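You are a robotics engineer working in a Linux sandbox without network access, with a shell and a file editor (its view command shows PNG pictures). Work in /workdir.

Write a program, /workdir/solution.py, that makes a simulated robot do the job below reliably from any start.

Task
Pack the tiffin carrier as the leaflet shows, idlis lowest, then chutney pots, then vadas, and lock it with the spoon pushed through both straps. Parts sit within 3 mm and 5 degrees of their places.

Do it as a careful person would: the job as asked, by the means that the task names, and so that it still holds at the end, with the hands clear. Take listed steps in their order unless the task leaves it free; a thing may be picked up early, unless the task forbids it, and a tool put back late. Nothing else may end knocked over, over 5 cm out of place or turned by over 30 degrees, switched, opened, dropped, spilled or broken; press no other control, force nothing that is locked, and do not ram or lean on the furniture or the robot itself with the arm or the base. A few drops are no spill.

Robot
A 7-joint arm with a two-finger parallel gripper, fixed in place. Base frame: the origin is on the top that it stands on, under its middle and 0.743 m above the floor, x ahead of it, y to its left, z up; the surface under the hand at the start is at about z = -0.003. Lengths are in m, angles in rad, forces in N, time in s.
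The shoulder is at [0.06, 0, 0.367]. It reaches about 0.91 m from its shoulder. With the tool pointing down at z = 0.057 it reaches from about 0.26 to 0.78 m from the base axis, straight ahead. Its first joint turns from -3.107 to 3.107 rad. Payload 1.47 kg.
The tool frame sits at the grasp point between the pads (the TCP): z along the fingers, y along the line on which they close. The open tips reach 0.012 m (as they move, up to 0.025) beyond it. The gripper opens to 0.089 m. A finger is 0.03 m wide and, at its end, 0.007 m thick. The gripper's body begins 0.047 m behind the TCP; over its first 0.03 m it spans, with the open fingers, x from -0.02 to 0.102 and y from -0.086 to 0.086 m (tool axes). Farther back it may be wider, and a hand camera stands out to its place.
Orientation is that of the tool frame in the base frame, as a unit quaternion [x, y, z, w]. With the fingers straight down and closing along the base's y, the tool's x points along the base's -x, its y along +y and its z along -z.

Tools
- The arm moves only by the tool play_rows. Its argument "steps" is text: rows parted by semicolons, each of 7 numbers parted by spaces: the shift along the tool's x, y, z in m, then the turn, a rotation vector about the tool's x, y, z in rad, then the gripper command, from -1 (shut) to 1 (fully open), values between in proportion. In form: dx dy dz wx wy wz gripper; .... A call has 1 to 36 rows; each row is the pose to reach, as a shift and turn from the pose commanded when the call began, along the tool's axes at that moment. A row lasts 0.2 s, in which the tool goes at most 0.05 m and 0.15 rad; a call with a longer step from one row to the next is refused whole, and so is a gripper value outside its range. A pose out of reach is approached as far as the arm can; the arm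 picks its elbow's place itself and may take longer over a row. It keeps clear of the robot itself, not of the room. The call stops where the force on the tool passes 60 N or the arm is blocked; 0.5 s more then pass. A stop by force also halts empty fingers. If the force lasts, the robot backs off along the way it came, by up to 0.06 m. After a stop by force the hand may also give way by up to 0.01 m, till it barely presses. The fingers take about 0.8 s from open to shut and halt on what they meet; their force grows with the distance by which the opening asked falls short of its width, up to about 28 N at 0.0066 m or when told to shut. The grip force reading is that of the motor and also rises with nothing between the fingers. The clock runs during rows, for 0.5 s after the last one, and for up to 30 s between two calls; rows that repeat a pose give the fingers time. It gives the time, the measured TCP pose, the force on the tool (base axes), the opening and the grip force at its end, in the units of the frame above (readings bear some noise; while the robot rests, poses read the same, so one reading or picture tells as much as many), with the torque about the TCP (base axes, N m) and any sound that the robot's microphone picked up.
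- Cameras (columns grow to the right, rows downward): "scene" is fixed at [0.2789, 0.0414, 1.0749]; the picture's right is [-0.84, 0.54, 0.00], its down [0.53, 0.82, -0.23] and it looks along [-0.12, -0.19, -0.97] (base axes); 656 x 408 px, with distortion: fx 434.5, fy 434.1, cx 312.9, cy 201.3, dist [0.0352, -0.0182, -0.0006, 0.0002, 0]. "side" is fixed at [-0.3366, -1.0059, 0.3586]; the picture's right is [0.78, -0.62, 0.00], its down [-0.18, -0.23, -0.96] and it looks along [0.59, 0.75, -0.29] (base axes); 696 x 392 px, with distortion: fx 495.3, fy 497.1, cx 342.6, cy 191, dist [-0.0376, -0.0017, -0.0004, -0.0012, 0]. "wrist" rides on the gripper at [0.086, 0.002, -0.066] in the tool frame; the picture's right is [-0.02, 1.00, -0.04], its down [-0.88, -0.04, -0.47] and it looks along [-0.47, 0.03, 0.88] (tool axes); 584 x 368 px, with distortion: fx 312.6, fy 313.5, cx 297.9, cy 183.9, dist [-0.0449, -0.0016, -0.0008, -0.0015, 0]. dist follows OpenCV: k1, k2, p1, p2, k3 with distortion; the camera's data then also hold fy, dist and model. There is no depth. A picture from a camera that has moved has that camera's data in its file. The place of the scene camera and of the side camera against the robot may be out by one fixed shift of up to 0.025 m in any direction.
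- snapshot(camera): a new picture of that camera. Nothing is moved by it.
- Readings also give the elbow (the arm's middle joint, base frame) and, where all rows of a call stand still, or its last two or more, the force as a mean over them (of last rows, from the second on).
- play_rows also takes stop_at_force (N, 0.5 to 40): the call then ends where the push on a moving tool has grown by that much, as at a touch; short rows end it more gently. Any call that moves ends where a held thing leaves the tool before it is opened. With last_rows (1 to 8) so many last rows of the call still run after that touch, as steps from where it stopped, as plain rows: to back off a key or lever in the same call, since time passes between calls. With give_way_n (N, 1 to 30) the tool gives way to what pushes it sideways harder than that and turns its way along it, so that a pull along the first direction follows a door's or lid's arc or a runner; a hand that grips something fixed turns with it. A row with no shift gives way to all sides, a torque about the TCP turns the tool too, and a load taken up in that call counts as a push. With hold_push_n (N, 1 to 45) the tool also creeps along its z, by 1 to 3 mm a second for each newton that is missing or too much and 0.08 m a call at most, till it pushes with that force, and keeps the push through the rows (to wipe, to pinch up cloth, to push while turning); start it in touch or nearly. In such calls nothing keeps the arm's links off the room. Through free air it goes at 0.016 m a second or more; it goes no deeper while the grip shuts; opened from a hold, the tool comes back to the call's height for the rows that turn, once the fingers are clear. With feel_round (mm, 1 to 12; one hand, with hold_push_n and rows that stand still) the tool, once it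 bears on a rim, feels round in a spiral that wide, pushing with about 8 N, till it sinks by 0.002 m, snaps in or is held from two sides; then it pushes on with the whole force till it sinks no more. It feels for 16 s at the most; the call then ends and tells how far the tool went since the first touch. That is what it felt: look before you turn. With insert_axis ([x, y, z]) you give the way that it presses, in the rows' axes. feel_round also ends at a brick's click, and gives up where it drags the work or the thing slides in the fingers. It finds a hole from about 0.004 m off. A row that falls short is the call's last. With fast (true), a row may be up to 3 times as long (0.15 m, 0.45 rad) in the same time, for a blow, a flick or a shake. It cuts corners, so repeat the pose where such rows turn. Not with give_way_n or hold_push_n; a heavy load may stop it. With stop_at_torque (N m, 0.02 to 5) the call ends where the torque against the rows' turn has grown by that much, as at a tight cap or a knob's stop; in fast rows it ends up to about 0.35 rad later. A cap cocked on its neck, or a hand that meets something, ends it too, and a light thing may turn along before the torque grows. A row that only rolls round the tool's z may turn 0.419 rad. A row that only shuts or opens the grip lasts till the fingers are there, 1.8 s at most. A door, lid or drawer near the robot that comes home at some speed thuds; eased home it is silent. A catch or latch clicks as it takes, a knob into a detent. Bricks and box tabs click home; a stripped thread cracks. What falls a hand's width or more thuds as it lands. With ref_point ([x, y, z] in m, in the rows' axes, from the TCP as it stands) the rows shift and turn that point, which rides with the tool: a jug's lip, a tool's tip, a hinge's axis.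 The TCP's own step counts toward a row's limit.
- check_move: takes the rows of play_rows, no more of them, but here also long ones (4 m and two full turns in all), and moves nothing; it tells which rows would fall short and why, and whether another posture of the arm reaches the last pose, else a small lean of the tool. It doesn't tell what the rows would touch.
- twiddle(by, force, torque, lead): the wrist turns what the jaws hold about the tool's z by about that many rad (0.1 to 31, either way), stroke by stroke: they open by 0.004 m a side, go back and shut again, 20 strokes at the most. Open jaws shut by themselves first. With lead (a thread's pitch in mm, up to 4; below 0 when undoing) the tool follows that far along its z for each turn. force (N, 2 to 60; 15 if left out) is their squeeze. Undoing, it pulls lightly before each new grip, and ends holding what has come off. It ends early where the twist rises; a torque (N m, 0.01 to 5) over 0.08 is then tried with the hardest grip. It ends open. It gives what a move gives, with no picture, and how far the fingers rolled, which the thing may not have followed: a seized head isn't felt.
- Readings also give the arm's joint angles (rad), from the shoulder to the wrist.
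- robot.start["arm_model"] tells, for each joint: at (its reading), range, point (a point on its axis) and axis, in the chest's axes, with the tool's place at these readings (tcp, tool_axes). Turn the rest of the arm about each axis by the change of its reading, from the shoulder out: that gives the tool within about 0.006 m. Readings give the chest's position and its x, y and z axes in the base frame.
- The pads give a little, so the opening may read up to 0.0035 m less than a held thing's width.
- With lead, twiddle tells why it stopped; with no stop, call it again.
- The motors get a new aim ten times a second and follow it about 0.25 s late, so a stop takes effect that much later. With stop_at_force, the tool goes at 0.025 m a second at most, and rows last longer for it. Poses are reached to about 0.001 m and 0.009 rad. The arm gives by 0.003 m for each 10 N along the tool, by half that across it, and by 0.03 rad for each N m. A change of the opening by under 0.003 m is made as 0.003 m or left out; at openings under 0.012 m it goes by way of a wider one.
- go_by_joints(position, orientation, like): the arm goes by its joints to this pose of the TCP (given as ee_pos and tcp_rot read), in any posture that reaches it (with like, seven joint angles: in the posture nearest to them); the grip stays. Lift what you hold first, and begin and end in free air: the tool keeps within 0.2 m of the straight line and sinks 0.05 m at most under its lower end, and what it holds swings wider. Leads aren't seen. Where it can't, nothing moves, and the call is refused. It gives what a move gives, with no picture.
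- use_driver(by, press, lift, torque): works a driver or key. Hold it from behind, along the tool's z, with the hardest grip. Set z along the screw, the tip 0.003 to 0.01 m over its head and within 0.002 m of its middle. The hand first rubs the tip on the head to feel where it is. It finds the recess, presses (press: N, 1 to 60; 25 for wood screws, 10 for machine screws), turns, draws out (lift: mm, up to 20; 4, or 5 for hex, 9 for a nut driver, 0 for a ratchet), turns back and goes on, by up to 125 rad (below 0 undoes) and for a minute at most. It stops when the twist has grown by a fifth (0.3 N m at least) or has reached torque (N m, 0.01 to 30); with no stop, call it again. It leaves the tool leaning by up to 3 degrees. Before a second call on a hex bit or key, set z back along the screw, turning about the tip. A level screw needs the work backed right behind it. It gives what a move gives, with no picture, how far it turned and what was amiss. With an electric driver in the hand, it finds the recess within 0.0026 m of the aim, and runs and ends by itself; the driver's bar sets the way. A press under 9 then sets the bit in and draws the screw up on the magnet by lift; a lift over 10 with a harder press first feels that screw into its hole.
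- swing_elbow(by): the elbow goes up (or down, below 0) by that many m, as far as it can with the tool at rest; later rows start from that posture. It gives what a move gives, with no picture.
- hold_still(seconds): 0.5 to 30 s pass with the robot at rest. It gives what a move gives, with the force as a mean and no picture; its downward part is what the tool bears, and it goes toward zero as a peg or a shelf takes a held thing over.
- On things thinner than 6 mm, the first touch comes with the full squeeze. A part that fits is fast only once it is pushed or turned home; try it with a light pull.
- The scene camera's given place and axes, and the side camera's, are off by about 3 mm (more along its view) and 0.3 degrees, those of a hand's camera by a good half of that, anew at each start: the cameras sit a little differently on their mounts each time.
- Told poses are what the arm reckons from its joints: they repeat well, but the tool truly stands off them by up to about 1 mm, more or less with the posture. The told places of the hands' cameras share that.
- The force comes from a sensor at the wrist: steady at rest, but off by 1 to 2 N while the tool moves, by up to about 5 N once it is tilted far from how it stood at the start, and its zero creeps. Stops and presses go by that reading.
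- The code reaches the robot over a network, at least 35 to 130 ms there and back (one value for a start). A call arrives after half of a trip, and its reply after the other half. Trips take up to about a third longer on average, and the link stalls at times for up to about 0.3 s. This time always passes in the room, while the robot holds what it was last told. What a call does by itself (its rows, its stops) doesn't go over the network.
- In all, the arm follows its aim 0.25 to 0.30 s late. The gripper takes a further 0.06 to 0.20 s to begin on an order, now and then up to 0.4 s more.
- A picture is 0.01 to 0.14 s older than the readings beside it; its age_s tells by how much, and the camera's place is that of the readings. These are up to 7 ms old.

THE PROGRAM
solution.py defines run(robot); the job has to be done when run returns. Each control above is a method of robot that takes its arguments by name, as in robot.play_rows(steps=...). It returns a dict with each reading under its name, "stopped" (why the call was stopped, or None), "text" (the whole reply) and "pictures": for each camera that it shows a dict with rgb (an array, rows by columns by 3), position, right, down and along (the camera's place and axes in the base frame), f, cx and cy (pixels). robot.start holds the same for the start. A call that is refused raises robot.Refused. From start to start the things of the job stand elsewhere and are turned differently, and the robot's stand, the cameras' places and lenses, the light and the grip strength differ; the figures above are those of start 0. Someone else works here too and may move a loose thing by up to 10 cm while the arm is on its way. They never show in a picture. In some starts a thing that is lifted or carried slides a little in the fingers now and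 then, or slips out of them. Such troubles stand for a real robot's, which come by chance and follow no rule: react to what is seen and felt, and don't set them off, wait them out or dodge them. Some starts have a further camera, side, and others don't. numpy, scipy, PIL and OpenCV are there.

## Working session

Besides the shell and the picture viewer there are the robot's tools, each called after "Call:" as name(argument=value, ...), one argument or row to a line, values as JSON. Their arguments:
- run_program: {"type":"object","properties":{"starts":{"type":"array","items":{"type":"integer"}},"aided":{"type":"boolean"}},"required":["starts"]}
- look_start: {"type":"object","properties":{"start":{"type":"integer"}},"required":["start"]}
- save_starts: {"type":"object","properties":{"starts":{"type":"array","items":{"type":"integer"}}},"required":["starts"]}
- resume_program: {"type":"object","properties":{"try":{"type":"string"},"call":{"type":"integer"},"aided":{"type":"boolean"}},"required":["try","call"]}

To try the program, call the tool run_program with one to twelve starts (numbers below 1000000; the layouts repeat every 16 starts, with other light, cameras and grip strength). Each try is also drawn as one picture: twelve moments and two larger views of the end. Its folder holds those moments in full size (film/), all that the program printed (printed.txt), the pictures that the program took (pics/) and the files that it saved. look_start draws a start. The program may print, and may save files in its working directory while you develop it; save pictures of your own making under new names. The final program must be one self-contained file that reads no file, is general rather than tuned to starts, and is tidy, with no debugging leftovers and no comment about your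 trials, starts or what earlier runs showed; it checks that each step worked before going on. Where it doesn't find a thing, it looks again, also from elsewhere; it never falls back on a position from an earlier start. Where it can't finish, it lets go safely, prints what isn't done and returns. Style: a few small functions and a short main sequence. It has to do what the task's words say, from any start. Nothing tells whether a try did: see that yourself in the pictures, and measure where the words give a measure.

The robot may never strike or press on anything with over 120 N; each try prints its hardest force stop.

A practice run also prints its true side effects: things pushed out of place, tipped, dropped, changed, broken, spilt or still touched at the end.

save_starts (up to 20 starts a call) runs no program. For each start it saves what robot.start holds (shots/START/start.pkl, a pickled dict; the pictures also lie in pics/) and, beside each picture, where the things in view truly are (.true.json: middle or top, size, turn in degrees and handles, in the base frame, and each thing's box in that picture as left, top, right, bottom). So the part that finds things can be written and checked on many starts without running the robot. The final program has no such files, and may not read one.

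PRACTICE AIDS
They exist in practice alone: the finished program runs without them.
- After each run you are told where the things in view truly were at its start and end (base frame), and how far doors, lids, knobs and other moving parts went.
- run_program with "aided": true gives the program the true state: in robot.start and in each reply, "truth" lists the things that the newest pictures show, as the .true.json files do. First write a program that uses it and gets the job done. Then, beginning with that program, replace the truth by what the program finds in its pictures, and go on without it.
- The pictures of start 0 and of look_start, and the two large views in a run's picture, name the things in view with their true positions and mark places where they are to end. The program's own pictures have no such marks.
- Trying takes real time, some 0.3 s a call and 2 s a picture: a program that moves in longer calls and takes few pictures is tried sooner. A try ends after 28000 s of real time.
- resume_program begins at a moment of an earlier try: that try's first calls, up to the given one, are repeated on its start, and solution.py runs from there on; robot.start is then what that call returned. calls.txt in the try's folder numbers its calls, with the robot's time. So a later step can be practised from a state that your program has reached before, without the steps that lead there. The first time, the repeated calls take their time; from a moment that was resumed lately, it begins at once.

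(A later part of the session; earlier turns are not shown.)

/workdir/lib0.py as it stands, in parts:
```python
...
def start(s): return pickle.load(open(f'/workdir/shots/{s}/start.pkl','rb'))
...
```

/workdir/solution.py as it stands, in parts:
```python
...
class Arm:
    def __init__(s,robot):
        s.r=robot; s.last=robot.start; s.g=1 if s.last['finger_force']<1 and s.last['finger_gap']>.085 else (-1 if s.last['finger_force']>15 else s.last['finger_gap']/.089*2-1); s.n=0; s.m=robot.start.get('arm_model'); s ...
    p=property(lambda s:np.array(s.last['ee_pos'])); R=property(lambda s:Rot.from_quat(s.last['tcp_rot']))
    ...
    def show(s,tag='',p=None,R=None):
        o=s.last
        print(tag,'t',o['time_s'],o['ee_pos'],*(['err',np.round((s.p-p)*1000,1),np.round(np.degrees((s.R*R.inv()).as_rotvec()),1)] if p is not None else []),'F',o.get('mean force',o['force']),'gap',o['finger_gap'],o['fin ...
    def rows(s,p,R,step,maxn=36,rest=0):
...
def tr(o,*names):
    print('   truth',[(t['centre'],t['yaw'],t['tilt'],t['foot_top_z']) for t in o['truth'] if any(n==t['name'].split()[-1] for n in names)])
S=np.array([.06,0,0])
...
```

View /workdir/v/a.png

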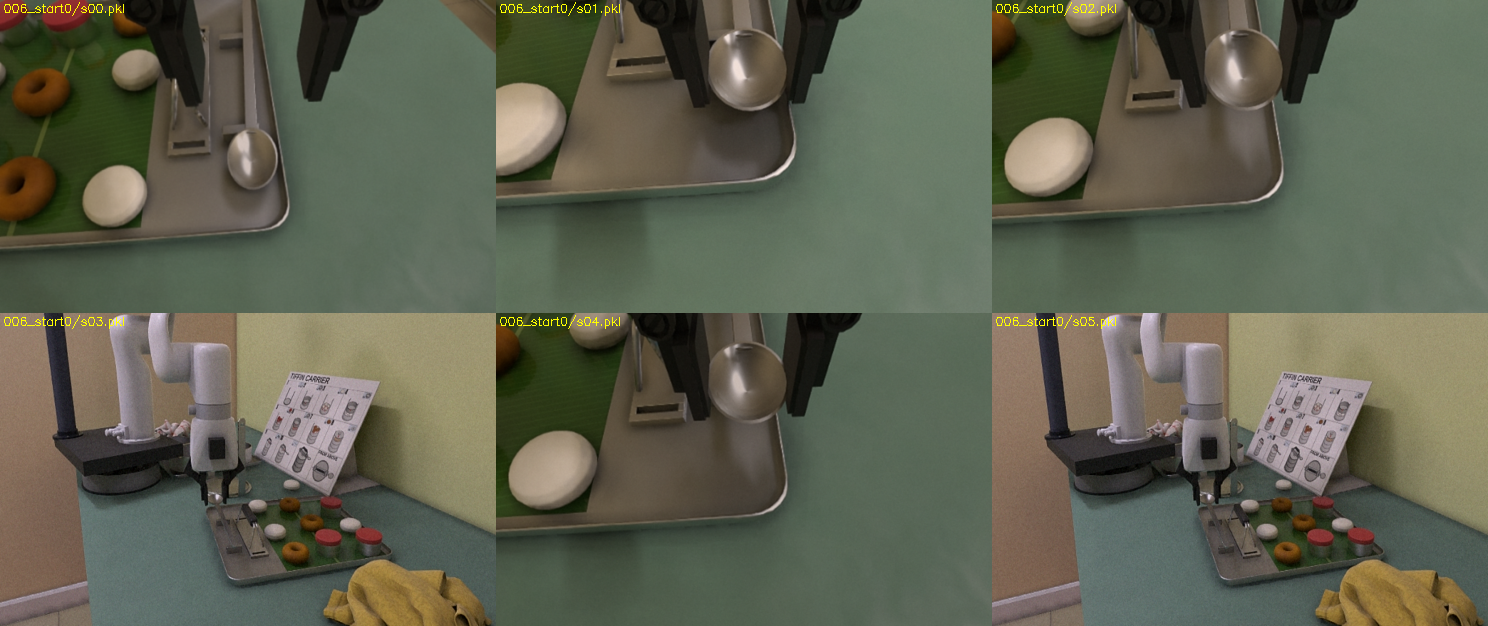

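```bash
mkdir -p /workdir/src && cd /workdir && cat > src/motion.py <<'E'
import itertools
from collections import namedtuple

import cv2
import numpy as np
from scipy.optimize import least_squares
from scipy.spatial.transform import Rotation

MM = 0.001
UP = np.array([0.0, 0.0, 1.0])
FLAT = np.array([1.0, 1.0, 0.0])
OPEN = 0.089
TRAVEL_Z = 0.30

Pose = namedtuple("Pose", "p yaw lean")


class Trouble(Exception):
    """A step did not work."""


def unit(degrees):
    a = np.radians(degrees)
    return np.stack([np.cos(a), np.sin(a), np.zeros_like(a)], -1)


def heading(v):
    return np.degrees(np.arctan2(v[..., 1], v[..., 0]))


def wrap(degrees, period=360.0):
    return (degrees + period / 2) % period - period / 2


def span(v):
    """Horizontal length."""
    return np.hypot(v[..., 0], v[..., 1])


def turn(yaw):
    return np.array([unit(yaw), unit(yaw + 90), UP]).T


def tool_axes(pose):
    """The hand's camera looks toward yaw; lean tips the top of the hand the same way."""
    u, c, s = unit(pose.yaw), np.cos(np.radians(pose.lean)), np.sin(np.radians(pose.lean))
    return np.array([s * UP - c * u, unit(pose.yaw + 90), -c * UP - s * u]).T


def shifted(pose, by):
    return pose._replace(p=pose.p + by)


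def at_height(pose, z):
    return pose._replace(p=pose.p * FLAT + z * UP)


def tip_depth(gap):
    """How far the fingertips stand beyond the TCP."""
    return np.sqrt(0.055 ** 2 - (gap / 2 - 0.009) ** 2) - 0.030


def hand_boxes(gap, shut):
    """Lower and upper corners of boxes (tool axes, y mirrored) that hold the hand between two openings."""
    g, i, t = gap / 2 / MM, shut / 2 / MM, tip_depth(shut) / MM
    boxes = np.array([
        [-15.7, i, t - 42, 15.7, g + 7.5, t], [-8, i, t - 42, 8, g + 14, t - 9],
        [-17, 0, -70, 17, g + 24, t - 40], [-19, 0, -70, 19, g + 35, t - 50], [-19, 0, -80, 19, g + 45, t - 59],
        [-26, 0, -150, 26, 51, -47], [-38, 0, -150, 38, 51, -65], [-63, 0, -120, 0, 16, -85],
        [0, 0, -102, 108, 24, -56], [-42, 0, -330, 42, 42, -150], [-57, 0, -175, 57, 57, -150]])
    return boxes[:, :3] * MM, boxes[:, 3:] * MM


def clearances(pose, boxes, points):
    """Least distance from the points to each box of the hand."""
    q = (points - pose.p) @ tool_axes(pose)
    q[:, 1] = abs(q[:, 1])
    q = q[(abs(q[:, 0] - 0.02) < 0.12) & (q[:, 1] < 0.12)]
    out = np.maximum(boxes[0][:, None] - q, q - boxes[1][:, None])
    dist = np.linalg.norm(np.maximum(out, 0), axis=2) + np.minimum(out.max(2), 0)
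    return dist.min(1, initial=0.03)


class Arm:
    def __init__(self, robot):
        self.robot, self.last = robot, robot.start
        self.shoulder = np.array(robot.start["chest position"]) + robot.start["arm_model"]["point"][0]
        self.opening = OPEN

    @property
    def p(self):
        return np.array(self.last["ee_pos"])

    @property
    def axes(self):
        return Rotation.from_quat(self.last["tcp_rot"]).as_matrix()

    @property
    def pose(self):
        axes = self.axes
        return Pose(self.p, heading(axes[:, 1]) - 90, np.degrees(np.arctan2(axes[2, 0], -axes[2, 2])))

    @property
    def gap(self):
        return self.last["finger_gap"]

    def stretch(self, pose):
        """Distance from the shoulder to the wrist; the arm is straight at 0.648."""
        z = tool_axes(pose)[:, 2]
        v = pose.p - 0.247 * z - self.shoulder
        return np.hypot(v @ z, np.linalg.norm(v - (v @ z) * z) - 0.076)

    def twist(self, pose):
        """Angle of the last joint with the elbow up, in degrees."""
        return wrap(180 + heading(pose.p - 0.247 * tool_axes(pose)[:, 2] - self.shoulder) - pose.yaw)

    def play(self, poses, **options):
        """Runs one row a pose; returns why it stopped early, or None."""
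        for i in range(0, len(poses), 36):
            p, axes = self.p, self.axes
            rows = [[*(q.p - p) @ axes, *Rotation.from_matrix(axes.T @ tool_axes(q)).as_rotvec(),
                     self.opening / OPEN * 2 - 1] for q in poses[i:i + 36]]
            steps = ";".join(" ".join(f"{v:.5f}" for v in row) for row in rows)
            self.last = self.robot.play_rows(steps=steps, **options)
            if self.last["stopped"]:
                return self.last["stopped"]

    def move(self, goal, step=0.025, **options):
        """Goes in a straight line."""
        a = self.pose
        way, spin, tip = goal.p - a.p, wrap(goal.yaw - a.yaw), goal.lean - a.lean
        n = int(max(np.linalg.norm(way) / step, np.hypot(spin, tip) / 7)) + 1
        return self.play([Pose(a.p + k * way, a.yaw + k * spin, a.lean + k * tip)
                          for k in np.arange(1, n + 1) / n], **options)

    def swing(self, goal):
        """Goes in an arc about the shoulder, turning the way that the last joint allows."""
        a = self.pose
        ends = []
        for q in (a, goal):
            v = q.p - self.shoulder
            ends.append([span(v), heading(v), q.p[2], wrap(180 + heading(v) - q.yaw), q.lean])
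        ends = np.array(ends)
        d = ends[1] - ends[0]
        length = np.linalg.norm([d[0], np.radians(d[1]) * ends[:, 0].max(), d[2]])
        n = int(max(length / 0.04, np.hypot(d[1] - d[3], d[4]) / 7.5)) + 2
        ks = np.r_[(np.arange(1, n) - 0.5) / (n - 1), 1]
        return self.play([Pose(self.shoulder * FLAT + r * unit(az) + z * UP, 180 + az - twist, lean)
                          for r, az, z, twist, lean in ends[0] + ks[:, None] * d])

    def travel(self, goal):
        if self.p[2] < TRAVEL_Z - 0.01:
            self.move(at_height(self.pose, TRAVEL_Z))
        self.swing(at_height(goal, max(TRAVEL_Z, goal.p[2])))
        self.move(goal)

    def grip(self, *openings):
        self.opening = openings[-1]
        steps = ";".join(f"0 0 0 0 0 0 {g / OPEN * 2 - 1:.4f}" for g in openings)
        self.last = self.robot.play_rows(steps=steps)

    def rest(self, seconds=0.5):
        """Stands still; returns the mean force."""
        self.last = self.robot.hold_still(seconds=seconds)
        return np.array(self.last.get("mean force", self.last["force"]))
E
cat > src/dbg.py <<'E'


import pickle, time, traceback
_log = open('log.txt', 'w', buffering=1)
np.set_printoptions(precision=4, suppress=True, linewidth=200)
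def log(*a): print(*a, file=_log)
class Spy:
    def __init__(s, r): s.r = r; s.start = r.start; s.Refused = r.Refused; s.n = 0; s.k = 0; s.last = r.start; s.truth = r.start.get('truth'); pickle.dump(dict(r.start), open('start.pkl', 'wb'))
    def __getattr__(s, name):
        def f(**kw):
            s.k += 1
            try: o = getattr(s.r, name)(**kw)
            except s.Refused as e:
                log('   #%d REFUSED' % s.k, name, e); raise
            if o.get('truth'): s.truth = o['truth']
            if name == 'snapshot':
                c = dict(o['pictures'][kw['camera']]); l = s.last
                c.update(ee=l['ee_pos'], rot=l['tcp_rot'], truth=o.get('truth'), q=l['joint angles'], gap=l['finger_gap'], cam=kw['camera'], call=s.k)
                pickle.dump(c, open('s%03d.pkl' % s.n, 'wb')); log('   #%d snap s%03d' % (s.k, s.n)); s.n += 1
            elif 'ee_pos' in o:
                s.last = o; A = Rotation.from_quat(o['tcp_rot']).as_matrix()
                log('   #%d' % s.k, name[:4], kw['steps'].count(';') + 1 if 'steps' in kw else '', *['%s=%s' % (k[:7], v) for k, v in kw.items() if k not in ('steps', 'seconds', 'like', 'position', 'orientation')], 't%.0f' % o['time_s'], np.round(np.array(o['ee_pos']) * 1000, 1),
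                    'y%.1f l%.1f r%.1f' % (wrap(heading(A[:, 1]) - 90), np.degrees(np.arctan2(A[2, 0], -A[2, 2])), np.degrees(A[2, 1])), 'F', o.get('mean force', o['force']), 'M', o['moment'], 'g%.1f/%.1f' % (o['finger_gap'] * 1000, o['finger_force']),
                    *(['q', np.round(o['joint angles'], 1)] if name != 'hold_still' else []), o['stopped'] or '', *[k for k in o if k.startswith(('out of', 'sound', 'hear'))], *[l for l in o['text'].split('\n') if 'thud' in l or 'click' in l])
            else: log('   #%d' % s.k, name, o['text'][:300])
            return o
        return f
_run = run
def run(robot):
    global SPY
    SPY = Spy(robot); t = time.process_time()
    try: _run(SPY)
    except Exception: log(traceback.format_exc()); print(traceback.format_exc()[-600:])
    log('cpu', time.process_time() - t)
E
cat > src/aided1.py <<'E'


def ring(r, z, n=None):
    n = n or int(r * 1.6) + 4
    return r * unit(np.arange(n) * 360 / n) + z * UP
def line(a, b, step=4):
    return np.linspace(a, b, int(np.linalg.norm(np.subtract(b, a)) / step) + 2)
def rect(x, y, z, step=4):
    c = [(x, y, z), (-x, y, z), (-x, -y, z), (x, -y, z)]
    return np.vstack([line(c[i - 1], c[i], step) for i in range(4)])
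BODY = {
 'tin': np.vstack([ring(58.5, 46), ring(62, 46), ring(58.5, 32), ring(58.5, 18)]),
 'lid': np.vstack([ring(62, 11), ring(14, 28)]),
 'idli': np.vstack([ring(21, 10), ring(20, 15), ring(16, 19), ring(8, 20)]),
 'pot': np.vstack([ring(23, 30), ring(23, 20), ring(12, 30)]),
 'vada': np.vstack([ring(24, 10), ring(22.5, 15), ring(16, 20)]),
 'frame': np.vstack([line((x, y, 5), (x, y, 175), 6) for x in (-67.5, -64.5, 64.5, 67.5) for y in (-11, 0, 11)]),
 'handle': np.vstack([rect(74, 16, 4), rect(42, 7, 49), rect(48, 5, 25)]),
}
class Thing:
    def __init__(s, kind, p, yaw=0.): s.kind, s.p, s.yaw = kind, np.array(p, float), yaw
    def __repr__(s): return '%s%s y%.1f' % (s.kind, np.round(s.p * 1000, 1), s.yaw)
def true_things(T):
    return [Thing(t['name'].split()[-1], [*t['centre'][:2], t['foot_top_z'][0]], t['yaw']) for t in T if t['name'].split()[-1] in BODY]
Grasp = namedtuple('Grasp', 'ahead side height lean width')
def grasp_pose(p, g, yaw):
    pose = Pose(p + g.ahead * unit(yaw) + g.side * unit(yaw + 90) + g.height * UP, yaw, g.lean)
    return shifted(pose, -tip_depth(g.width) * tool_axes(pose)[:, 2])
class Job:
    def __init__(s, robot):
        s.robot = robot; s.arm = Arm(robot); T = robot.snapshot(camera='scene')['truth'] if robot.start['time_s'] > 0 else robot.start['truth']
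        s.things = true_things(T); f = [t for t in T if 'frame' in t['name']][0]
        s.u = f['size'][2] / 175; s.frame = s.all('frame')[0]; s.table = s.frame.p[2]
        row = np.mean([t.p for t in s.all('tin', 'lid')], 0) - np.mean([t.p for t in s.all('pot', 'vada', 'idli', 'handle')], 0)
        back = unit(heading(row) + 90); back *= np.sign(back @ (s.frame.p - s.arm.shoulder)); side = np.cross(UP, back)
        s.fixed = np.vstack([[s.frame.p + (0.21 + h * .5) * back + h * UP + w * side for h in np.arange(0, .29, .02) for w in np.arange(-.26, .26, .02)],
                             rect(137, 131, 100, 8) * MM, rect(137, 131, 63, 8) * MM] + [ring(70, z, 24) * MM + [.06, 0, 0] for z in range(100, 450, 25)])
    def all(s, *k): return [t for t in s.things if t.kind in k]
    def look(s):
        s.arm.rest(); T = s.robot.snapshot(camera='wrist')['truth']; s.T = T
        return true_things(T)
    def locate(s, thing):
        c = [t for t in s.look() if t.kind == thing.kind]
        if c:
            t = min(c, key=lambda t: np.linalg.norm(t.p - thing.p))
            log('locate', thing, '->', t, [q['tilt'] for q in s.T if np.allclose(q['centre'][:2], t.p[:2])]); thing.p, thing.yaw = t.p, t.yaw
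        else: log('locate', thing, 'not seen')
    def points(s, near, skip):
        P = np.vstack([s.fixed] + [t.p + BODY[t.kind] * s.u @ turn(t.yaw).T for t in s.things if t is not skip])
        return P[span(P - near) < 0.05 + 2.5 * np.clip(P[:, 2] - near[2], 0, .08) + 0.07 * (skip.kind == 'tin')]
    def grasps(s, kind):
        u = s.u
        if kind == 'tin':
            return [Grasp(-12 * MM * np.tan(np.radians(l)), sd * 60 * u, 46 * u - 25 * MM, l, 3 * u) for sd in (1, -1) for l in (0, 15, 25, 33)]
        if kind == 'lid': return [Grasp(-6 * MM * np.tan(np.radians(l)), 0, 13 * u + 14 * MM * np.sin(np.radians(l)), l, 28 * u) for l in (0, 12, 22)]
        if kind == 'handle': return [Grasp(0, 0, 42 * u - 14 * MM, l, 14 * u) for l in (0, 15)]
        w = {'idli': 42, 'pot': 46, 'vada': 48}[kind] * u; h = {'idli': 4, 'pot': 12, 'vada': 4}[kind] * u
        return [Grasp(a * MM, 0, h + 6 * MM * abs(np.sin(np.radians(l))), l, w) for a in (-7, -4, 0, 4, 7) for l in (-10, -5, 0, 5, 10, 15)]
    def cost(s, pose, boxes, P):
        c = np.min([clearances(shifted(pose, h * UP), boxes, P) for h in (0, .03, .06, .09)], 0) / MM
        want = np.array([4, 4] + [10] * (len(c) - 2))
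        near = span(pose.p - s.arm.shoulder) < .23
        return (np.maximum(1 - c / want, 0) ** 2).max() * 10 + max(abs(s.arm.twist(pose)) - (80 if near else 150), 0) / (30 if near else 3) + max(max(s.arm.stretch(pose), s.arm.stretch(shifted(pose, .08 * UP))) - .625, 0) / MM + abs(pose.lean) / 20, c.min()
    def best(s, p, g, gap, yaws, P):
        boxes = hand_boxes(gap, g.width)
        return min(((*s.cost(q, boxes, P), q) for q in (grasp_pose(p, g, y) for y in yaws)), key=lambda c: c[0] + abs(s.arm.twist(c[2])) / 900)
    def plan(s, thing, target, yaws):
        A, B = s.points(thing.p, thing), s.points(target, thing); out = []
        for g in s.grasps(thing.kind):
            drops = (0, .006, .010, .014) if thing.kind == 'idli' else (0,)
            b = None
            for dz in drops:
                c = s.best(target + dz * UP, g, g.width + .005, yaws(g), B); c = (c[0] + dz * 500, *c[1:], dz)
                if b is None or c[0] < b[0]: b = c
                if c[1] > 1.5: break
            out.append((g, b))
        out.sort(key=lambda o: o[1][0]); res = []
        for g, b in out:
            if res and b[0] > min(r[0] for r in res): break
            a = s.best(thing.p, g, g.width + .016, thing.yaw + np.arange(0, 360, 180 if thing.kind == 'handle' else 10), A); res.append((a[0] + b[0], g, a, b))
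        _, g, a, b = min(res, key=lambda r: r[0]); log('plan', thing, g, '\n  pick', a, '\n  put', b, 'rel', wrap(b[2].yaw - s.frame.yaw))
        return g, a[2].yaw, b[2].yaw - s.frame.yaw, b[3]
    def gate(s, pose):
        pose = at_height(pose, TRAVEL_Z)
        while s.arm.stretch(pose) > .62: pose = shifted(pose, -.01 * unit(heading(pose.p - s.arm.shoulder)))
        return pose
    def travel(s, goal):
        s.arm.move(s.gate(s.arm.pose)); s.arm.swing(s.gate(goal)); s.arm.move(goal)
    def transfer(s, kind, place, yaws):
        arm, u = s.arm, s.u
        thing = min((t for t in s.all(kind) if span(t.p - s.frame.p) > .06), key=lambda t: abs(span(t.p - arm.shoulder) - .4))
        target = lambda: s.frame.p + turn(s.frame.yaw) @ place * u
        g, yaw, rel, drop = s.plan(thing, target(), yaws)
        arm.opening = OPEN
        s.travel(shifted(grasp_pose(thing.p, g, yaw), .08 * UP)); s.locate(thing)
        pose = grasp_pose(thing.p, g, yaw); arm.grip(g.width + .016)
        arm.move(shifted(pose, .035 * UP)); s.look()
        arm.move(pose, .004, stop_at_force=6); f0 = arm.rest()
        if kind in ('idli', 'vada'):
            w = g.width - .0012
            for _ in range(6):
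                arm.grip(w); arm.rest()
                f = arm.last['finger_force']
                if f > 2.2: break
                arm.grip(w + .004); w -= min(.0014, (3.7 - f) / 2700)
        else: arm.grip(0.0)
        arm.rest(); s.locate(thing)
        arm.move(shifted(pose, .05 * UP), .01); s.locate(thing)
        goal = grasp_pose(target() + drop * UP, g, s.frame.yaw + rel)
        s.travel(at_height(goal, s.table + 175 * u + goal.p[2] - target()[2] + .015)); s.locate(thing)
        if kind == 'handle':
            arm.move(arm.pose._replace(yaw=arm.pose.yaw + wrap(s.frame.yaw - thing.yaw, 180))); s.locate(thing)
        goal = shifted(arm.pose, target() + drop * UP - thing.p)
        arm.move(at_height(goal, arm.p[2]))
        arm.move(shifted(goal, .012 * UP), .002 if kind == 'handle' else .01, stop_at_force=6); s.locate(thing)
        goal = shifted(arm.pose, target() + drop * UP - thing.p)
        arm.move(at_height(goal, arm.p[2]))
        if kind in ('idli', 'vada', 'pot'): arm.move(goal, .002, stop_at_force=4)
        else: arm.move(shifted(goal, -.006 * UP), .001, stop_at_force=3)
        s.locate(thing)
        arm.grip(g.width + (.005 if kind in ('idli', 'vada', 'pot') else .014)); arm.rest()
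        arm.move(shifted(arm.pose, .04 * UP), .01); s.look()
        arm.move(at_height(arm.pose, .26)); arm.grip(OPEN); s.locate(thing); s.locate(s.frame)
        log('RESULT', kind, (thing.p - target()) / MM, 'z/u', (thing.p[2] - s.table) / u)
        print(kind, np.round((thing.p - target()) / MM), end='; ')
def run(robot):
    j = Job(robot)
    every = lambda g: np.arange(0, 360, 7.5)
    for level, (food, r, angles) in enumerate((('idli', 33, (45, 135, 225, 315)), ('pot', 31, (30, 150, 270)), ('vada', 31, (30, 150, 270)))):
        z = 3 + 42 * level
        j.transfer('tin', z * UP, lambda g: j.frame.yaw + np.array([0, 180, 10, -10, 190, 170, 20, -20, 200, 160]))
        for a in angles: j.transfer(food, r * unit(a) + (z + 4) * UP, lambda g: j.frame.yaw + every(g))
    j.transfer('lid', (3 + 126) * UP, lambda g: j.frame.yaw + np.arange(0, 360, 30))
    j.transfer('handle', (3 + 126 + 28) * UP, lambda g: j.frame.yaw + np.array([0, 180]))
E
cat src/motion.py src/aided1.py src/dbg.py > solution.py && python -c "
import ast;ast.parse(open('solution.py').read())"
```

```text
(no output)
```

Call:
run_program(
  starts=[0,3],
  aided=true,
)

```text
start 0: the program ran to its end; ended at 95 s after 76 calls; force stops 0; side effects: tiffin idli1 is still touched; picture: runs/008_start0/film.png
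truly, at the start (base frame, m): tiffin frame middle [0.207, -0.243, 0.09], turned 92.0 degrees; tiffin tin middle [0.211, -0.036, 0.025], turned 81.0 degrees; tiffin tin middle [0.359, -0.068, 0.025], turned 123.0 degrees; tiffin tin middle [0.236, 0.112, 0.025], turned 77.0 degrees; tiffin lid middle [0.391, 0.086, 0.016], turned -177.0 degrees; idli middle [0.349, -0.362, 0.007], turned 166.0 degrees; idli middle [0.176, -0.411, 0.012], turned -160.0 degrees; idli middle [0.126, -0.527, 0.012], turned -76.0 degrees; idli middle [0.274, -0.607, 0.012], turned -150.0 degrees; chutney pot middle [0.299, -0.531, 0.017], turned -64.0 degrees; chutney pot middle [0.236, -0.675, 0.017], turned -174.0 degrees; chutney pot middle [0.17, -0.63, 0.017], turned -138.0 degrees; vada middle [0.242, -0.453, 0.012], turned 174.0 degrees; vada middle [0.215, -0.548, 0.012], turned 16.0 degrees; vada middle [0.104, -0.608, 0.012], turned 32.0 degrees; tiffin handle middle [0.084, -0.494, 0.027], turned 67.0 degrees
truly, at the end (base frame, m): tiffin frame middle [0.207, -0.243, 0.09], turned 92.0 degrees; tiffin tin middle [0.211, -0.036, 0.025], turned 81.0 degrees; tiffin tin middle [0.068, -0.7, 0.03], turned 39.0 degrees; tiffin tin middle [0.236, 0.112, 0.025], turned 77.0 degrees; tiffin lid middle [0.391, 0.086, 0.016], turned -177.0 degrees; idli middle [0.349, -0.362, 0.007], turned 166.0 degrees; idli middle [0.225, 0.012, 0.215], turned 130.0 degrees; idli middle [0.126, -0.527, 0.012], turned -76.0 degrees; idli middle [0.274, -0.607, 0.012], turned -150.0 degrees; chutney pot middle [0.299, -0.531, 0.017], turned -64.0 degrees; chutney pot middle [0.236, -0.675, 0.017], turned -174.0 degrees; chutney pot middle [0.181, -0.633, 0.017], turned -138.0 degrees; vada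 middle [0.242, -0.453, 0.012], turned 174.0 degrees; vada middle [0.215, -0.548, 0.012], turned 16.0 degrees; vada middle [0.104, -0.608, 0.012], turned 32.0 degrees; tiffin handle middle [0.084, -0.494, 0.027], turned 67.0 degrees
tin [  4. 207.   1.]; ons)
                      ^^^^^^^^^^^^^^^^^^^^^^^^^^^^^^^^^^^^^^^^^^^^^
  File "solution.py", line 124, in play
    self.last = self.robot.play_rows(steps=steps, **options)
                ~~~~~~~~~~~~~~~~~~~~^^^^^^^^^^^^^^^^^^^^^^^^
  File "solution.py", line 311, in f
    try: o = getattr(s.r, name)(**kw)
             ~~~~~~~~~~~~~~~~~~^^^^^^
           ~~~~~~~~~~~~^^
Refused: row 1 steps farther than a row can; nothing moved

start 3: the program ran to its end; ended at 313 s after 235 calls; force stops 1, the hardest at 70 N; side effects: tiffin tin1 on the floor; picture: runs/008_start3/film.png
truly, at the start (base frame, m): tiffin frame middle [0.252, 0.01, 0.089], turned -177.0 degrees; tiffin tin middle [0.202, 0.277, 0.023], turned -176.0 degrees; tiffin tin middle [0.343, 0.218, 0.023], turned -96.0 degrees; tiffin tin middle [0.399, 0.353, 0.023], turned 114.0 degrees; tiffin lid middle [0.259, 0.411, 0.014], turned 38.0 degrees; idli middle [0.413, -0.008, 0.005], turned 9.0 degrees; idli middle [0.234, -0.149, 0.01], turned 138.0 degrees; idli middle [0.363, -0.292, 0.01], turned 51.0 degrees; idli middle [0.215, -0.262, 0.01], turned -126.0 degrees; chutney pot middle [0.313, -0.175, 0.015], turned 50.0 degrees; chutney pot middle [0.359, -0.356, 0.015], turned 65.0 degrees; chutney pot middle [0.208, -0.326, 0.015], turned 43.0 degrees; vada middle [0.373, -0.197, 0.01], turned 177.0 degrees; vada middle [0.284, -0.266, 0.01], turned 169.0 degrees; vada middle [0.275, -0.329, 0.01], turned 3.0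 degrees; tiffin handle middle [0.0, -0.292, 0.021], turned -104.0 degrees
truly, at the end (base frame, m): 
tin [147. 343.  -0.]; idli [  31. -259.   -4.]; idli [-117. -221.   -4.]; idli [ 83. -17.  -8.]; ons)
                      ^^^^^^^^^^^^^^^^^^^^^^^^^^^^^^^^^^^^^^^^^^^^^
  File "solution.py", line 124, in play
    self.last = self.robot.play_rows(steps=steps, **options)
                ~~~~~~~~~~~~~~~~~~~~^^^^^^^^^^^^^^^^^^^^^^^^
  File "solution.py", line 311, in f
    try: o = getattr(s.r, name)(**kw)
             ~~~~~~~~~~~~~~~~~~^^^^^^
           ~~~~~~~~~~~~^^
Refused: row 1 steps farther than a row can; nothing moved
```

```bash
cd /workdir && grep -v snap runs/008_start0/log.txt | cut -c1-210 | head -75
```

```text
plan tin[359. -68.   1.] y123.0 Grasp(ahead=np.float64(-0.0), side=0.06411428571428571, height=0.02415428571428571, lean=0, width=0.0032057142857142857) 
  pick (np.float64(0.0), np.float64(30.0), Pose(p=array([ 0.3299, -0.1251,  0.0497]), yaw=np.float64(153.0), lean=0)) 
  put (np.float64(0.0), np.float64(16.01357902544605), Pose(p=array([ 0.1443, -0.2563,  0.0489]), yaw=np.float64(102.0), lean=0), 0) rel 10.0
   #1 play 2 t1 [  61.2 -417.9  299.7] y0.0 l0.0 r0.0 F [0.3, -0.1, 0.2] M [0.02, 0.04, 0.0] g88.7/0.1 q [-1.6 -0.1  0.1  2.3  0.   1.   1.6] 
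   #2 play 22 t6 [ 329.2 -124.7  300.7] y153.2 l0.2 r-0.1 F [0.3, 0.2, -0.2] M [-0.04, 0.05, -0.01] g88.7/0.0 q [-0.8 -0.6  0.3  2.6  0.2  1.1 -0.1] 
   #3 play 7 t8 [ 329.3 -125.3  129.5] y152.9 l-0.2 r-0.2 F [0.0, 0.0, 0.3] M [-0.01, 0.01, 0.0] g88.7/0.0 q [-0.8 -0.1  0.4  2.9  0.1  0.4 -0.1] 
   #4 hold  t9 [ 329.2 -125.3  129.8] y152.9 l-0.1 r-0.2 F [0.15, 0.01, 0.09] M [-0.02, 0.03, 0.0] g88.7/0.1 
locate tin[359. -68.   1.] y123.0 -> tin[359. -68.   1.] y123.0 [0]
   #6 play 1 t11 [ 329.4 -125.   129.7] y153.0 l-0.1 r0.1 F [0.13, 0.12, -0.07] M [-0.01, 0.01, 0.0] g19.7/0.2 q [-0.8 -0.1  0.4  2.9  0.1  0.4 -0. ] 
   #7 play 2 t12 [ 330.2 -125.2   85. ] y153.0 l-0.2 r0.1 F [0.2, 0.0, 0.2] M [0.0, 0.02, 0.0] g19.7/0.0 q [-0.8  0.1  0.3  2.8 -0.2  0.2  0.2] 
   #8 hold  t13 [ 330.1 -125.2   84.9] y153.0 l-0.1 r0.1 F [0.24, 0.01, 0.08] M [0.02, 0.05, 0.0] g19.7/0.0 
   #10 play 9 stop_at=6 t15 [ 329.8 -124.4   48.9] y152.9 l-0.1 r-0.3 F [0.4, 0.0, -0.2] M [0.01, 0.05, -0.01] g19.7/0.1 q [-0.6  0.3  0.1  2.8 -0.4  0.1  0.3] 
   #11 hold  t16 [ 329.8 -124.4   49.2] y153.0 l-0.1 r-0.3 F [0.3, 0.0, -0.24] M [0.04, 0.05, -0.01] g19.7/0.0 
   #12 play 1 t18 [ 329.7 -124.3   49.1] y152.9 l-0.1 r-0.3 F [0.39, 0.18, -0.19] M [-0.06, 0.03, -0.02] g5.2/26.7 q [-0.6  0.3  0.1  2.8 -0.4  0.1  0.3] 
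   #13 hold  t19 [ 329.8 -124.4   49.1] y152.9 l-0.1 r-0.3 F [0.42, 0.21, -0.23] M [-0.05, 0.11, -0.01] g5.2/27.0 
   #14 hold  t20 [ 329.8 -124.4   49.1] y152.9 l-0.1 r-0.3 F [0.48, 0.21, -0.24] M [-0.08, 0.09, -0.02] g5.2/26.9 
locate tin[359. -68.   1.] y123.0 -> tin[357. -67.   1.] y124.0 [0]
   #16 play 6 t22 [ 329.3 -125.5  100.5] y152.9 l-0.1 r0.0 F [0.4, -0.2, -0.8] M [-0.04, 0.11, -0.01] g5.2/26.6 q [-0.9  0.   0.4  2.9 -0.   0.3  0.1] 
   #17 hold  t23 [ 329.4 -125.6  100.2] y153.0 l-0.1 r0.0 F [0.29, -0.03, -1.47] M [-0.07, 0.08, -0.01] g5.2/26.7 
locate tin[357. -67.   1.] y124.0 -> tin[357. -68.  51.] y124.0 [0]
   #19 play 8 t25 [ 329.7 -124.3  300.3] y153.0 l-0.1 r0.0 F [0.4, -0.1, -1.0] M [-0.07, 0.09, -0.01] g5.2/26.8 q [-0.8 -0.6  0.3  2.6  0.2  1.1 -0.2] 
   #20 play 8 t28 [ 143.3 -256.8  299.8] y101.8 l0.0 r0.0 F [0.5, -0.2, -1.4] M [-0.01, 0.16, -0.01] g5.2/26.5 q [-1.4 -0.7  0.1  2.7  0.1  1.1  0. ] 
   #21 play 3 t29 [ 144.7 -256.   246.8] y101.9 l0.0 r0.0 F [0.2, 0.2, -1.0] M [-0.05, 0.12, -0.01] g5.2/26.8 q [-1.4 -0.6  0.2  2.8  0.1  0.9  0. ] 
   #22 hold  t30 [ 144.6 -255.9  247.1] y101.9 l-0.1 r-0.1 F [0.24, 0.06, -1.19] M [-0.04, 0.12, -0.01] g5.2/26.9 
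locate tin[357. -68.  51.] y124.0 -> tin[211. -36.   1.] y81.0 [0]
   #24 play 9 t33 [ 141.3 -463.5  247.1] y101.9 l-0.1 r-0.1 F [0.3, 0.3, -1.3] M [-0.07, 0.14, -0.01] g5.2/27.0 q [-1.5  0.1  0.1  2.2 -0.   0.9 -0. ] 
   #25 play 2 stop_at=6 t34 [ 140.5 -462.4  258.5] y101.9 l-0.1 r-0.1 F [0.3, -0.1, -1.4] M [-0.01, 0.14, -0.01] g5.2/27.4 q [-1.5  0.1  0.1  2.2 -0.   0.9 -0. ] 
   #26 hold  t35 [ 140.5 -462.6  259.1] y101.9 l-0.1 r-0.1 F [0.29, 0.14, -1.48] M [-0.03, 0.11, 0.0] g5.2/27.0 
locate tin[211. -36.   1.] y81.0 -> tin[211. -36.   1.] y81.0 [0]
   #28 play 9 t37 [ 136.7 -669.2  260.2] y101.9 l0.1 r0.1 F [0.7, 0.4, -0.8] M [-0.09, 0.19, 0.0] g5.2/27.2 q [-1.5  0.8  0.1  1.1 -0.1  1.3 -0.1] 
   #29 play 8 stop_at=3 t39 [ 136.6 -669.9  251.5] y101.9 l0.1 r0.1 F [0.3, 0.2, -1.2] M [-0.05, 0.14, 0.0] g5.2/26.6 q [-1.5  0.8  0.1  1.1 -0.1  1.3 -0.1] 
   #30 hold  t40 [ 136.6 -670.   251.9] y101.9 l0.1 r0.1 F [0.09, 0.1, -1.35] M [-0.01, 0.1, -0.01] g5.2/26.6 
locate tin[211. -36.   1.] y81.0 -> tin[211. -36.   1.] y81.0 [0]
   #32 play 1 t41 [ 136.7 -670.1  252.2] y101.9 l0.1 r0.1 F [0.07, 0.19, -0.39] M [-0.03, 0.02, 0.0] g16.8/0.0 q [-1.5  0.8  0.1  1.1 -0.1  1.3 -0.1]  heard heard: thud
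   #33 hold  t42 [ 136.7 -670.   251.8] y101.9 l0.1 r0.1 F [0.06, 0.18, -0.07] M [0.0, 0.02, 0.0] g16.8/0.0 
   #34 play 4 t44 [ 136.5 -669.6  291.4] y101.9 l0.1 r0.1 F [0.4, 0.0, -0.2] M [0.0, 0.06, -0.01] g16.8/0.1 q [-1.5  0.8  0.1  1.  -0.   1.4 -0.1] 
   #35 hold  t45 [ 136.4 -669.6  291.2] y101.9 l0.1 r0.1 F [0.36, -0.12, -0.06] M [0.03, 0.04, -0.01] g16.8/0.1 
   #37 play 2 t46 [ 136.6 -669.8  260.9] y101.9 l0.1 r0.1 F [0.0, 0.0, 0.3] M [-0.02, 0.01, -0.02] g16.8/0.0 q [-1.5  0.8  0.1  1.1 -0.   1.3 -0.1] 
   #38 play 1 t48 [ 136.6 -669.3  260.4] y101.9 l0.1 r0.1 F [0.15, 0.0, -0.04] M [0.01, 0.02, -0.01] g88.7/0.1 q [-1.5  0.8  0.1  1.1 -0.   1.3 -0.1] 
   #39 hold  t49 [ 136.6 -669.3  260.4] y101.9 l0.1 r0.1 F [0.18, -0.02, -0.04] M [0.01, 0.05, -0.01] g88.7/0.0 
locate tin[211. -36.   1.] y81.0 -> tin[211. -36.   1.] y81.0 [0]
   #41 hold  t50 [ 136.6 -669.3  260.4] y101.9 l0.1 r0.1 F [0.17, -0.04, -0.03] M [-0.01, 0.04, -0.01] g88.7/0.0 
locate frame[ 207. -243.   -3.] y92.0 -> frame[ 207. -243.   -3.] y92.0 [0]
RESULT tin [  4.     207.       0.7943] z/u 3.7433155080213907
plan idli[ 176. -411.    1.] y-160.0 Grasp(ahead=-0.007, side=0, height=np.float64(0.0053161747802872965), lean=-10, width=0.044879999999999996) 
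  pick (np.float64(0.5), np.float64(10.69131240662339), Pose(p=array([ 0.1798, -0.4214,  0.0293]), yaw=np.float64(110.0), lean=-10)) 
  put (np.float64(0.5), np.float64(10.922615107382546), Pose(p=array([ 0.1727, -0.226 ,  0.0328]), yaw=np.float64(399.5), lean=-10), 0) rel -52.5
   #43 play 2 t56 [ 135.1 -659.8  299.9] y101.9 l-0.1 r-0.3 F [0.5, 0.1, -0.2] M [0.0, 0.08, -0.02] g88.7/0.0 q [-1.5  0.7  0.1  1.  -0.   1.4 -0.1] 
   #44 play 8 t58 [ 179.9 -421.2  299.8] y109.8 l-10.0 r0.2 F [0.1, -0.3, 0.3] M [0.04, 0.0, -0.01] g88.7/0.0 q [-1.4  0.1  0.1  2.  -0.   1.2 -0.1] 
   #45 play 8 t60 [ 179.5 -421.9  108.7] y110.3 l-10.0 r-0.1 F [0.5, -0.3, 0.1] M [0.03, 0.06, 0.0] g88.7/0.0 q [-1.4  0.4  0.1  2.2 -0.1  0.7  0. ] 
   #46 hold  t61 [ 179.6 -421.7  109. ] y110.3 l-9.9 r-0.2 F [0.2, -0.11, -0.11] M [0.04, 0.02, 0.0] g88.7/0.1 
locate idli[ 176. -411.    1.] y-160.0 -> idli[ 176. -411.    1.] y-160.0 [0]
   #48 play 1 t63 [ 179.6 -421.6  109. ] y110.3 l-10.0 r-0.1 F [0.21, -0.12, -0.12] M [0.01, 0.04, 0.0] g60.9/0.1 q [-1.4  0.4  0.1  2.2 -0.1  0.7  0. ] 
   #49 play 2 t64 [ 179.  -422.    64.4] y110.2 l-9.9 r0.2 F [0.3, -0.3, 0.1] M [0.04, 0.03, 0.0] g60.9/0.0 q [-1.4  0.5  0.1  2.2 -0.1  0.6  0. ] 
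   #50 hold  t65 [ 179.1 -421.    64.6] y110.2 l-9.9 r0.2 F [0.29, 0.14, 0.02] M [-0.02, 0.04, 0.01] g60.9/0.0 
   #52 play 9 stop_at=6 t67 [ 180.3 -421.8   29.1] y109.7 l-9.9 r0.3 F [0.6, -0.3, 0.0] M [0.04, 0.08, 0.01] g60.9/0.2 q [-1.4  0.6  0.1  2.2 -0.1  0.5  0. ] 
   #53 hold  t68 [ 180.3 -421.7   29.1] y109.7 l-9.9 r0.3 F [0.48, -0.26, 0.09] M [0.03, 0.04, 0.0] g60.9/0.0 
   #54 play 1 t70 [ 180.3 -421.7   29.1] y109.7 l-9.9 r0.3 F [0.45, -0.29, 0.12] M [0.04, 0.09, 0.01] g44.7/2.0 q [-1.4  0.6  0.1  2.2 -0.1  0.5  0. ] 
   #55 hold  t70 [ 180.3 -421.7   29.1] y109.7 l-9.9 r0.3 F [0.46, -0.26, 0.1] M [0.04, 0.07, 0.0] g44.7/1.7 
   #56 play 1 t72 [ 180.3 -421.7   29.1] y109.7 l-9.9 r0.3 F [0.44, -0.27, 0.09] M [0.02, 0.04, 0.0] g47.6/0.1 q [-1.4  0.6  0.1  2.2 -0.1  0.5  0. ] 
   #57 play 1 t73 [ 180.3 -421.7   29.2] y109.7 l-9.9 r0.3 F [0.4, -0.28, 0.21] M [0.03, 0.08, 0.0] g44.4/4.2 q [-1.4  0.6  0.1  2.2 -0.1  0.5  0. ] 
   #58 hold  t74 [ 180.3 -421.7   29.2] y109.7 l-9.9 r0.3 F [0.33, -0.34, 0.27] M [0.06, 0.07, 0.0] g44.4/4.5 
   #59 hold  t75 [ 180.3 -421.7   29.2] y109.7 l-9.9 r0.3 F [0.38, -0.33, 0.25] M [0.04, 0.07, 0.0] g44.4/4.2 
   #60 hold  t76 [ 180.3 -421.7   29.1] y109.7 l-9.9 r0.3 F [0.4, -0.32, 0.23] M [0.05, 0.07, 0.0] g44.4/4.3 
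locate idli[ 176. -411.    1.] y-160.0 -> idli[ 176. -411.    1.] y-160.0 [0]
   #62 play 6 t78 [ 179.6 -421.5   79.1] y110.0 l-10.2 r-0.2 F [0.3, 0.1, -0.3] M [-0.02, 0.04, 0.0] g44.4/4.4 q [-1.4  0.5  0.1  2.2 -0.1  0.7  0. ] 
   #63 hold  t79 [ 179.8 -421.9   79.4] y110.0 l-10.2 r-0.2 F [0.2, -0.06, -0.22] M [-0.01, 0.03, 0.0] g44.4/3.9 
locate idli[ 176. -411.    1.] y-160.0 -> idli[ 176. -411.   51.] y-159.0 [0]
   #65 play 9 t82 [ 178.7 -421.   300.1] y110.0 l-10.2 r-0.2 F [0.3, -0.2, -0.2] M [0.03, 0.05, 0.01] g44.4/4.5 q [-1.4  0.1  0.1  2.  -0.   1.2 -0.1] 
   #66 play 11 t84 [ 172.9 -226.9  299.3] y39.6 l-9.8 r-0.1 F [0.5, -0.4, -0.3] M [0.06, 0.07, 0.0] g44.4/4.3 q [-1.5 -0.7  0.2  2.7  0.3  1.2  1. ] 
   #67 play 3 t86 [ 172.7 -225.6  227.8] y39.7 l-9.9 r-0.0 F [0.3, -0.1, -0.2] M [0.01, 0.04, 0.0] g44.4/4.0 q [-1.5 -0.6  0.3  2.9  0.4  1.   0.9] 
   #68 hold  t87 [ 172.7 -225.4  227.6] y39.7 l-9.8 r-0.1 F [0.23, -0.16, -0.32] M [0.01, 0.04, 0.0] g44.4/4.2 
locate idli[ 176. -411.   51.] y-159.0 -> idli[ 126. -527.    1.] y-76.0 [0]
   #70 play 13 t91 [214.9  -1.1 230.4] y39.8 l-9.8 r0.0 F [0.0, -0.2, -0.4] M [0.02, -0.01, -0.01] g44.4/4.0 q [ 0.6 -2.  -0.9  3.2 -0.8  1.8  3.1]  out of reach, approached as far as the arm can
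   #71 play 9 stop_at=6 t92 [215.3  -0.3 230.4] y39.8 l-9.8 r0.1 F [0.0, 0.0, -0.6] M [0.01, 0.01, -0.02] g44.4/4.4 q [ 0.6 -2.  -0.9  3.2 -0.8  1.8  3.1]  out of reach, approached as far as the arm can
```

```bash
cd /workdir && python - <<'E'
s=open('src/aided1.py').read()
s=s.replace("""        c = [t for t in s.look() if t.kind == thing.kind]
""","""        if s.held is not None and thing is not s.frame: thing.p = s.arm.p + s.arm.axes @ s.held
        c = [t for t in s.look() if t.kind == thing.kind and np.linalg.norm(t.p - thing.p) < .11]
""").replace("""        else: log('locate', thing, 'not seen')
""","""        else: log('locate', thing, 'not seen')
        if s.held is not None: s.held = (thing.p - s.arm.p) @ s.arm.axes
""").replace("s.robot = robot; s.arm","s.held = None; s.robot = robot; s.arm").replace("""        arm.rest(); s.locate(thing)
""","""        s.held = (thing.p - arm.p) @ arm.axes; s.locate(thing)
""").replace("""else .014)); arm.rest()
""","""else .014)); arm.rest(); s.held = None
""").replace("log('plan', thing, g, '\\n  pick', a, '\\n  put', b, 'rel', wrap(b[2].yaw - s.frame.yaw))","log('plan', thing, np.array(g), 'pick c%.1f %.1fmm y%.0f' % (a[0], a[1], a[2].yaw), 'put c%.1f %.1fmm rel%.0f drop %.3f' % (b[0], b[1], wrap(b[2].yaw - s.frame.yaw), b[3]))").replace("log('locate', thing, '->', t,","log('locate', t, np.round((t.p - thing.p) / MM, 1),")
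open('src/aided1.py','w').write(s)
E
cat src/motion.py src/aided1.py src/dbg.py > solution.py; grep -E "70 N|force|stop" runs/008_start3/log.txt | grep -v "q \[[-0-9. ]*\] $" | cut -c1-250 | head -5
```

```text
   #29 play 36 stop_at=3 t41 [ -47.9 -703.   259.1] y163.6 l0.6 r0.6 F [0.1, -0.2, -1.4] M [-0.06, 0.03, -0.01] g5.3/26.5 q [ 1.2 -1.3 -1.8  0.4 -1.3  1.7 -1.3]  out of reach, approached as far as the arm can
   #30 play 4 stop_at=3 t42 [ -47.  -702.1  259.1] y163.6 l0.4 r0.4 F [-0.1, -0.4, -1.2] M [-0.04, 0.01, 0.0] g5.3/27.3 q [ 1.2 -1.3 -1.8  0.4 -1.3  1.7 -1.3]  out of reach, approached as far as the arm can
   #66 play 9 t86 [ 365.7 -299.2  233.7] y110.6 l-9.8 r0.1 F [0.2, -0.2, -0.1] M [0.04, 0.04, 0.0] g42.7/0.1 q [ 1.  -0.7 -1.6  2.1 -0.7  1.2  0.9] stopped in row 7: the held thing left the tool; the commanded pose is now the measured one heard heard
   #175 play 14 stop_at=4 t237 [177.   53.5 248.7] y100.2 l14.7 r0.0 F [-0.2, -0.3, -0.1] M [0.04, -0.04, 0.0] g43.0/3.1 q [ 0.2 -1.5  0.6  3.1  0.4  1.6  1.6]  out of reach, approached as far as the arm can
   #189 play 2 t254 [182.6  48.5 269.4] y98.0 l16.3 r-4.0 F [7.5, 2.0, -5.4] M [-0.08, -0.04, -0.22] g76.6/0.1 q [ 0.2 -1.6  0.6  3.   0.3  1.6  1.6] stopped in row 2: the force on the tool passed its limit at 70 N (the readings are from after the st
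```

Call:
run_program(
  starts=[0],
  aided=true,
)

```text
start 0: the program ran to its end; ended at 447 s after 305 calls; force stops 0; side effects: tiffin pot0 is still touched; picture: runs/009_start0/film.png
truly, at the start (base frame, m): tiffin frame middle [0.207, -0.243, 0.09], turned 92.0 degrees; tiffin tin middle [0.211, -0.036, 0.025], turned 81.0 degrees; tiffin tin middle [0.359, -0.068, 0.025], turned 123.0 degrees; tiffin tin middle [0.236, 0.112, 0.025], turned 77.0 degrees; tiffin lid middle [0.391, 0.086, 0.016], turned -177.0 degrees; idli middle [0.349, -0.362, 0.007], turned 166.0 degrees; idli middle [0.176, -0.411, 0.012], turned -160.0 degrees; idli middle [0.126, -0.527, 0.012], turned -76.0 degrees; idli middle [0.274, -0.607, 0.012], turned -150.0 degrees; chutney pot middle [0.299, -0.531, 0.017], turned -64.0 degrees; chutney pot middle [0.236, -0.675, 0.017], turned -174.0 degrees; chutney pot middle [0.17, -0.63, 0.017], turned -138.0 degrees; vada middle [0.242, -0.453, 0.012], turned 174.0 degrees; vada middle [0.215, -0.548, 0.012], turned 16.0 degrees; vada middle [0.104, -0.608, 0.012], turned 32.0 degrees; tiffin handle middle [0.084, -0.494, 0.027], turned 67.0 degrees
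truly, at the end (base frame, m): tiffin frame middle [0.207, -0.243, 0.09], turned 92.0 degrees; tiffin tin middle [0.211, -0.036, 0.025], turned 80.0 degrees; tiffin tin middle [0.209, -0.244, 0.026], turned 72.0 degrees; tiffin tin middle [0.236, 0.112, 0.025], turned 77.0 degrees; tiffin lid middle [0.391, 0.085, 0.016], turned -177.0 degrees; idli middle [0.336, -0.271, 0.007], turned 170.0 degrees; idli middle [0.182, -0.217, 0.018], turned -135.0 degrees; idli middle [0.236, -0.266, 0.018], turned -109.0 degrees; idli middle [0.232, -0.218, 0.018], turned -6.0 degrees; chutney pot middle [0.191, -0.215, 0.143], turned -147.0 degrees; chutney pot middle [0.236, -0.675, 0.017], turned -174.0 degrees; chutney pot middle [0.17, -0.63, 0.017], turned -138.0 degrees; vada middle [0.242, -0.453, 0.012], turned 174.0 degrees; vada middle [0.215, -0.548, 0.012], turned 16.0 degrees; vada middle [0.104, -0.608, 0.012], turned 32.0 degrees; tiffin handle middle [0.084, -0.494, 0.027], turned 67.0 degrees
tin [-1. -1.  1.]; idli [-0.  1.  3.]; idli [-2. 51.  3.]; idli [1. 1. 3.]; idli [ 1. -1.  3.]; tin [  2.  -1. -44.]; ons)
                      ^^^^^^^^^^^^^^^^^^^^^^^^^^^^^^^^^^^^^^^^^^^^^
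  File "solution.py", line 124, in play
    self.last = self.robot.play_rows(steps=steps, **options)
                ~~~~~~~~~~~~~~~~~~~~^^^^^^^^^^^^^^^^^^^^^^^^
  File "solution.py", line 313, in f
    try: o = getattr(s.r, name)(**kw)
             ~~~~~~~~~~~~~~~~~~^^^^^^
           ~~~~~~~~~~~~^^
Refused: row 1 steps farther than a row can; nothing moved
```

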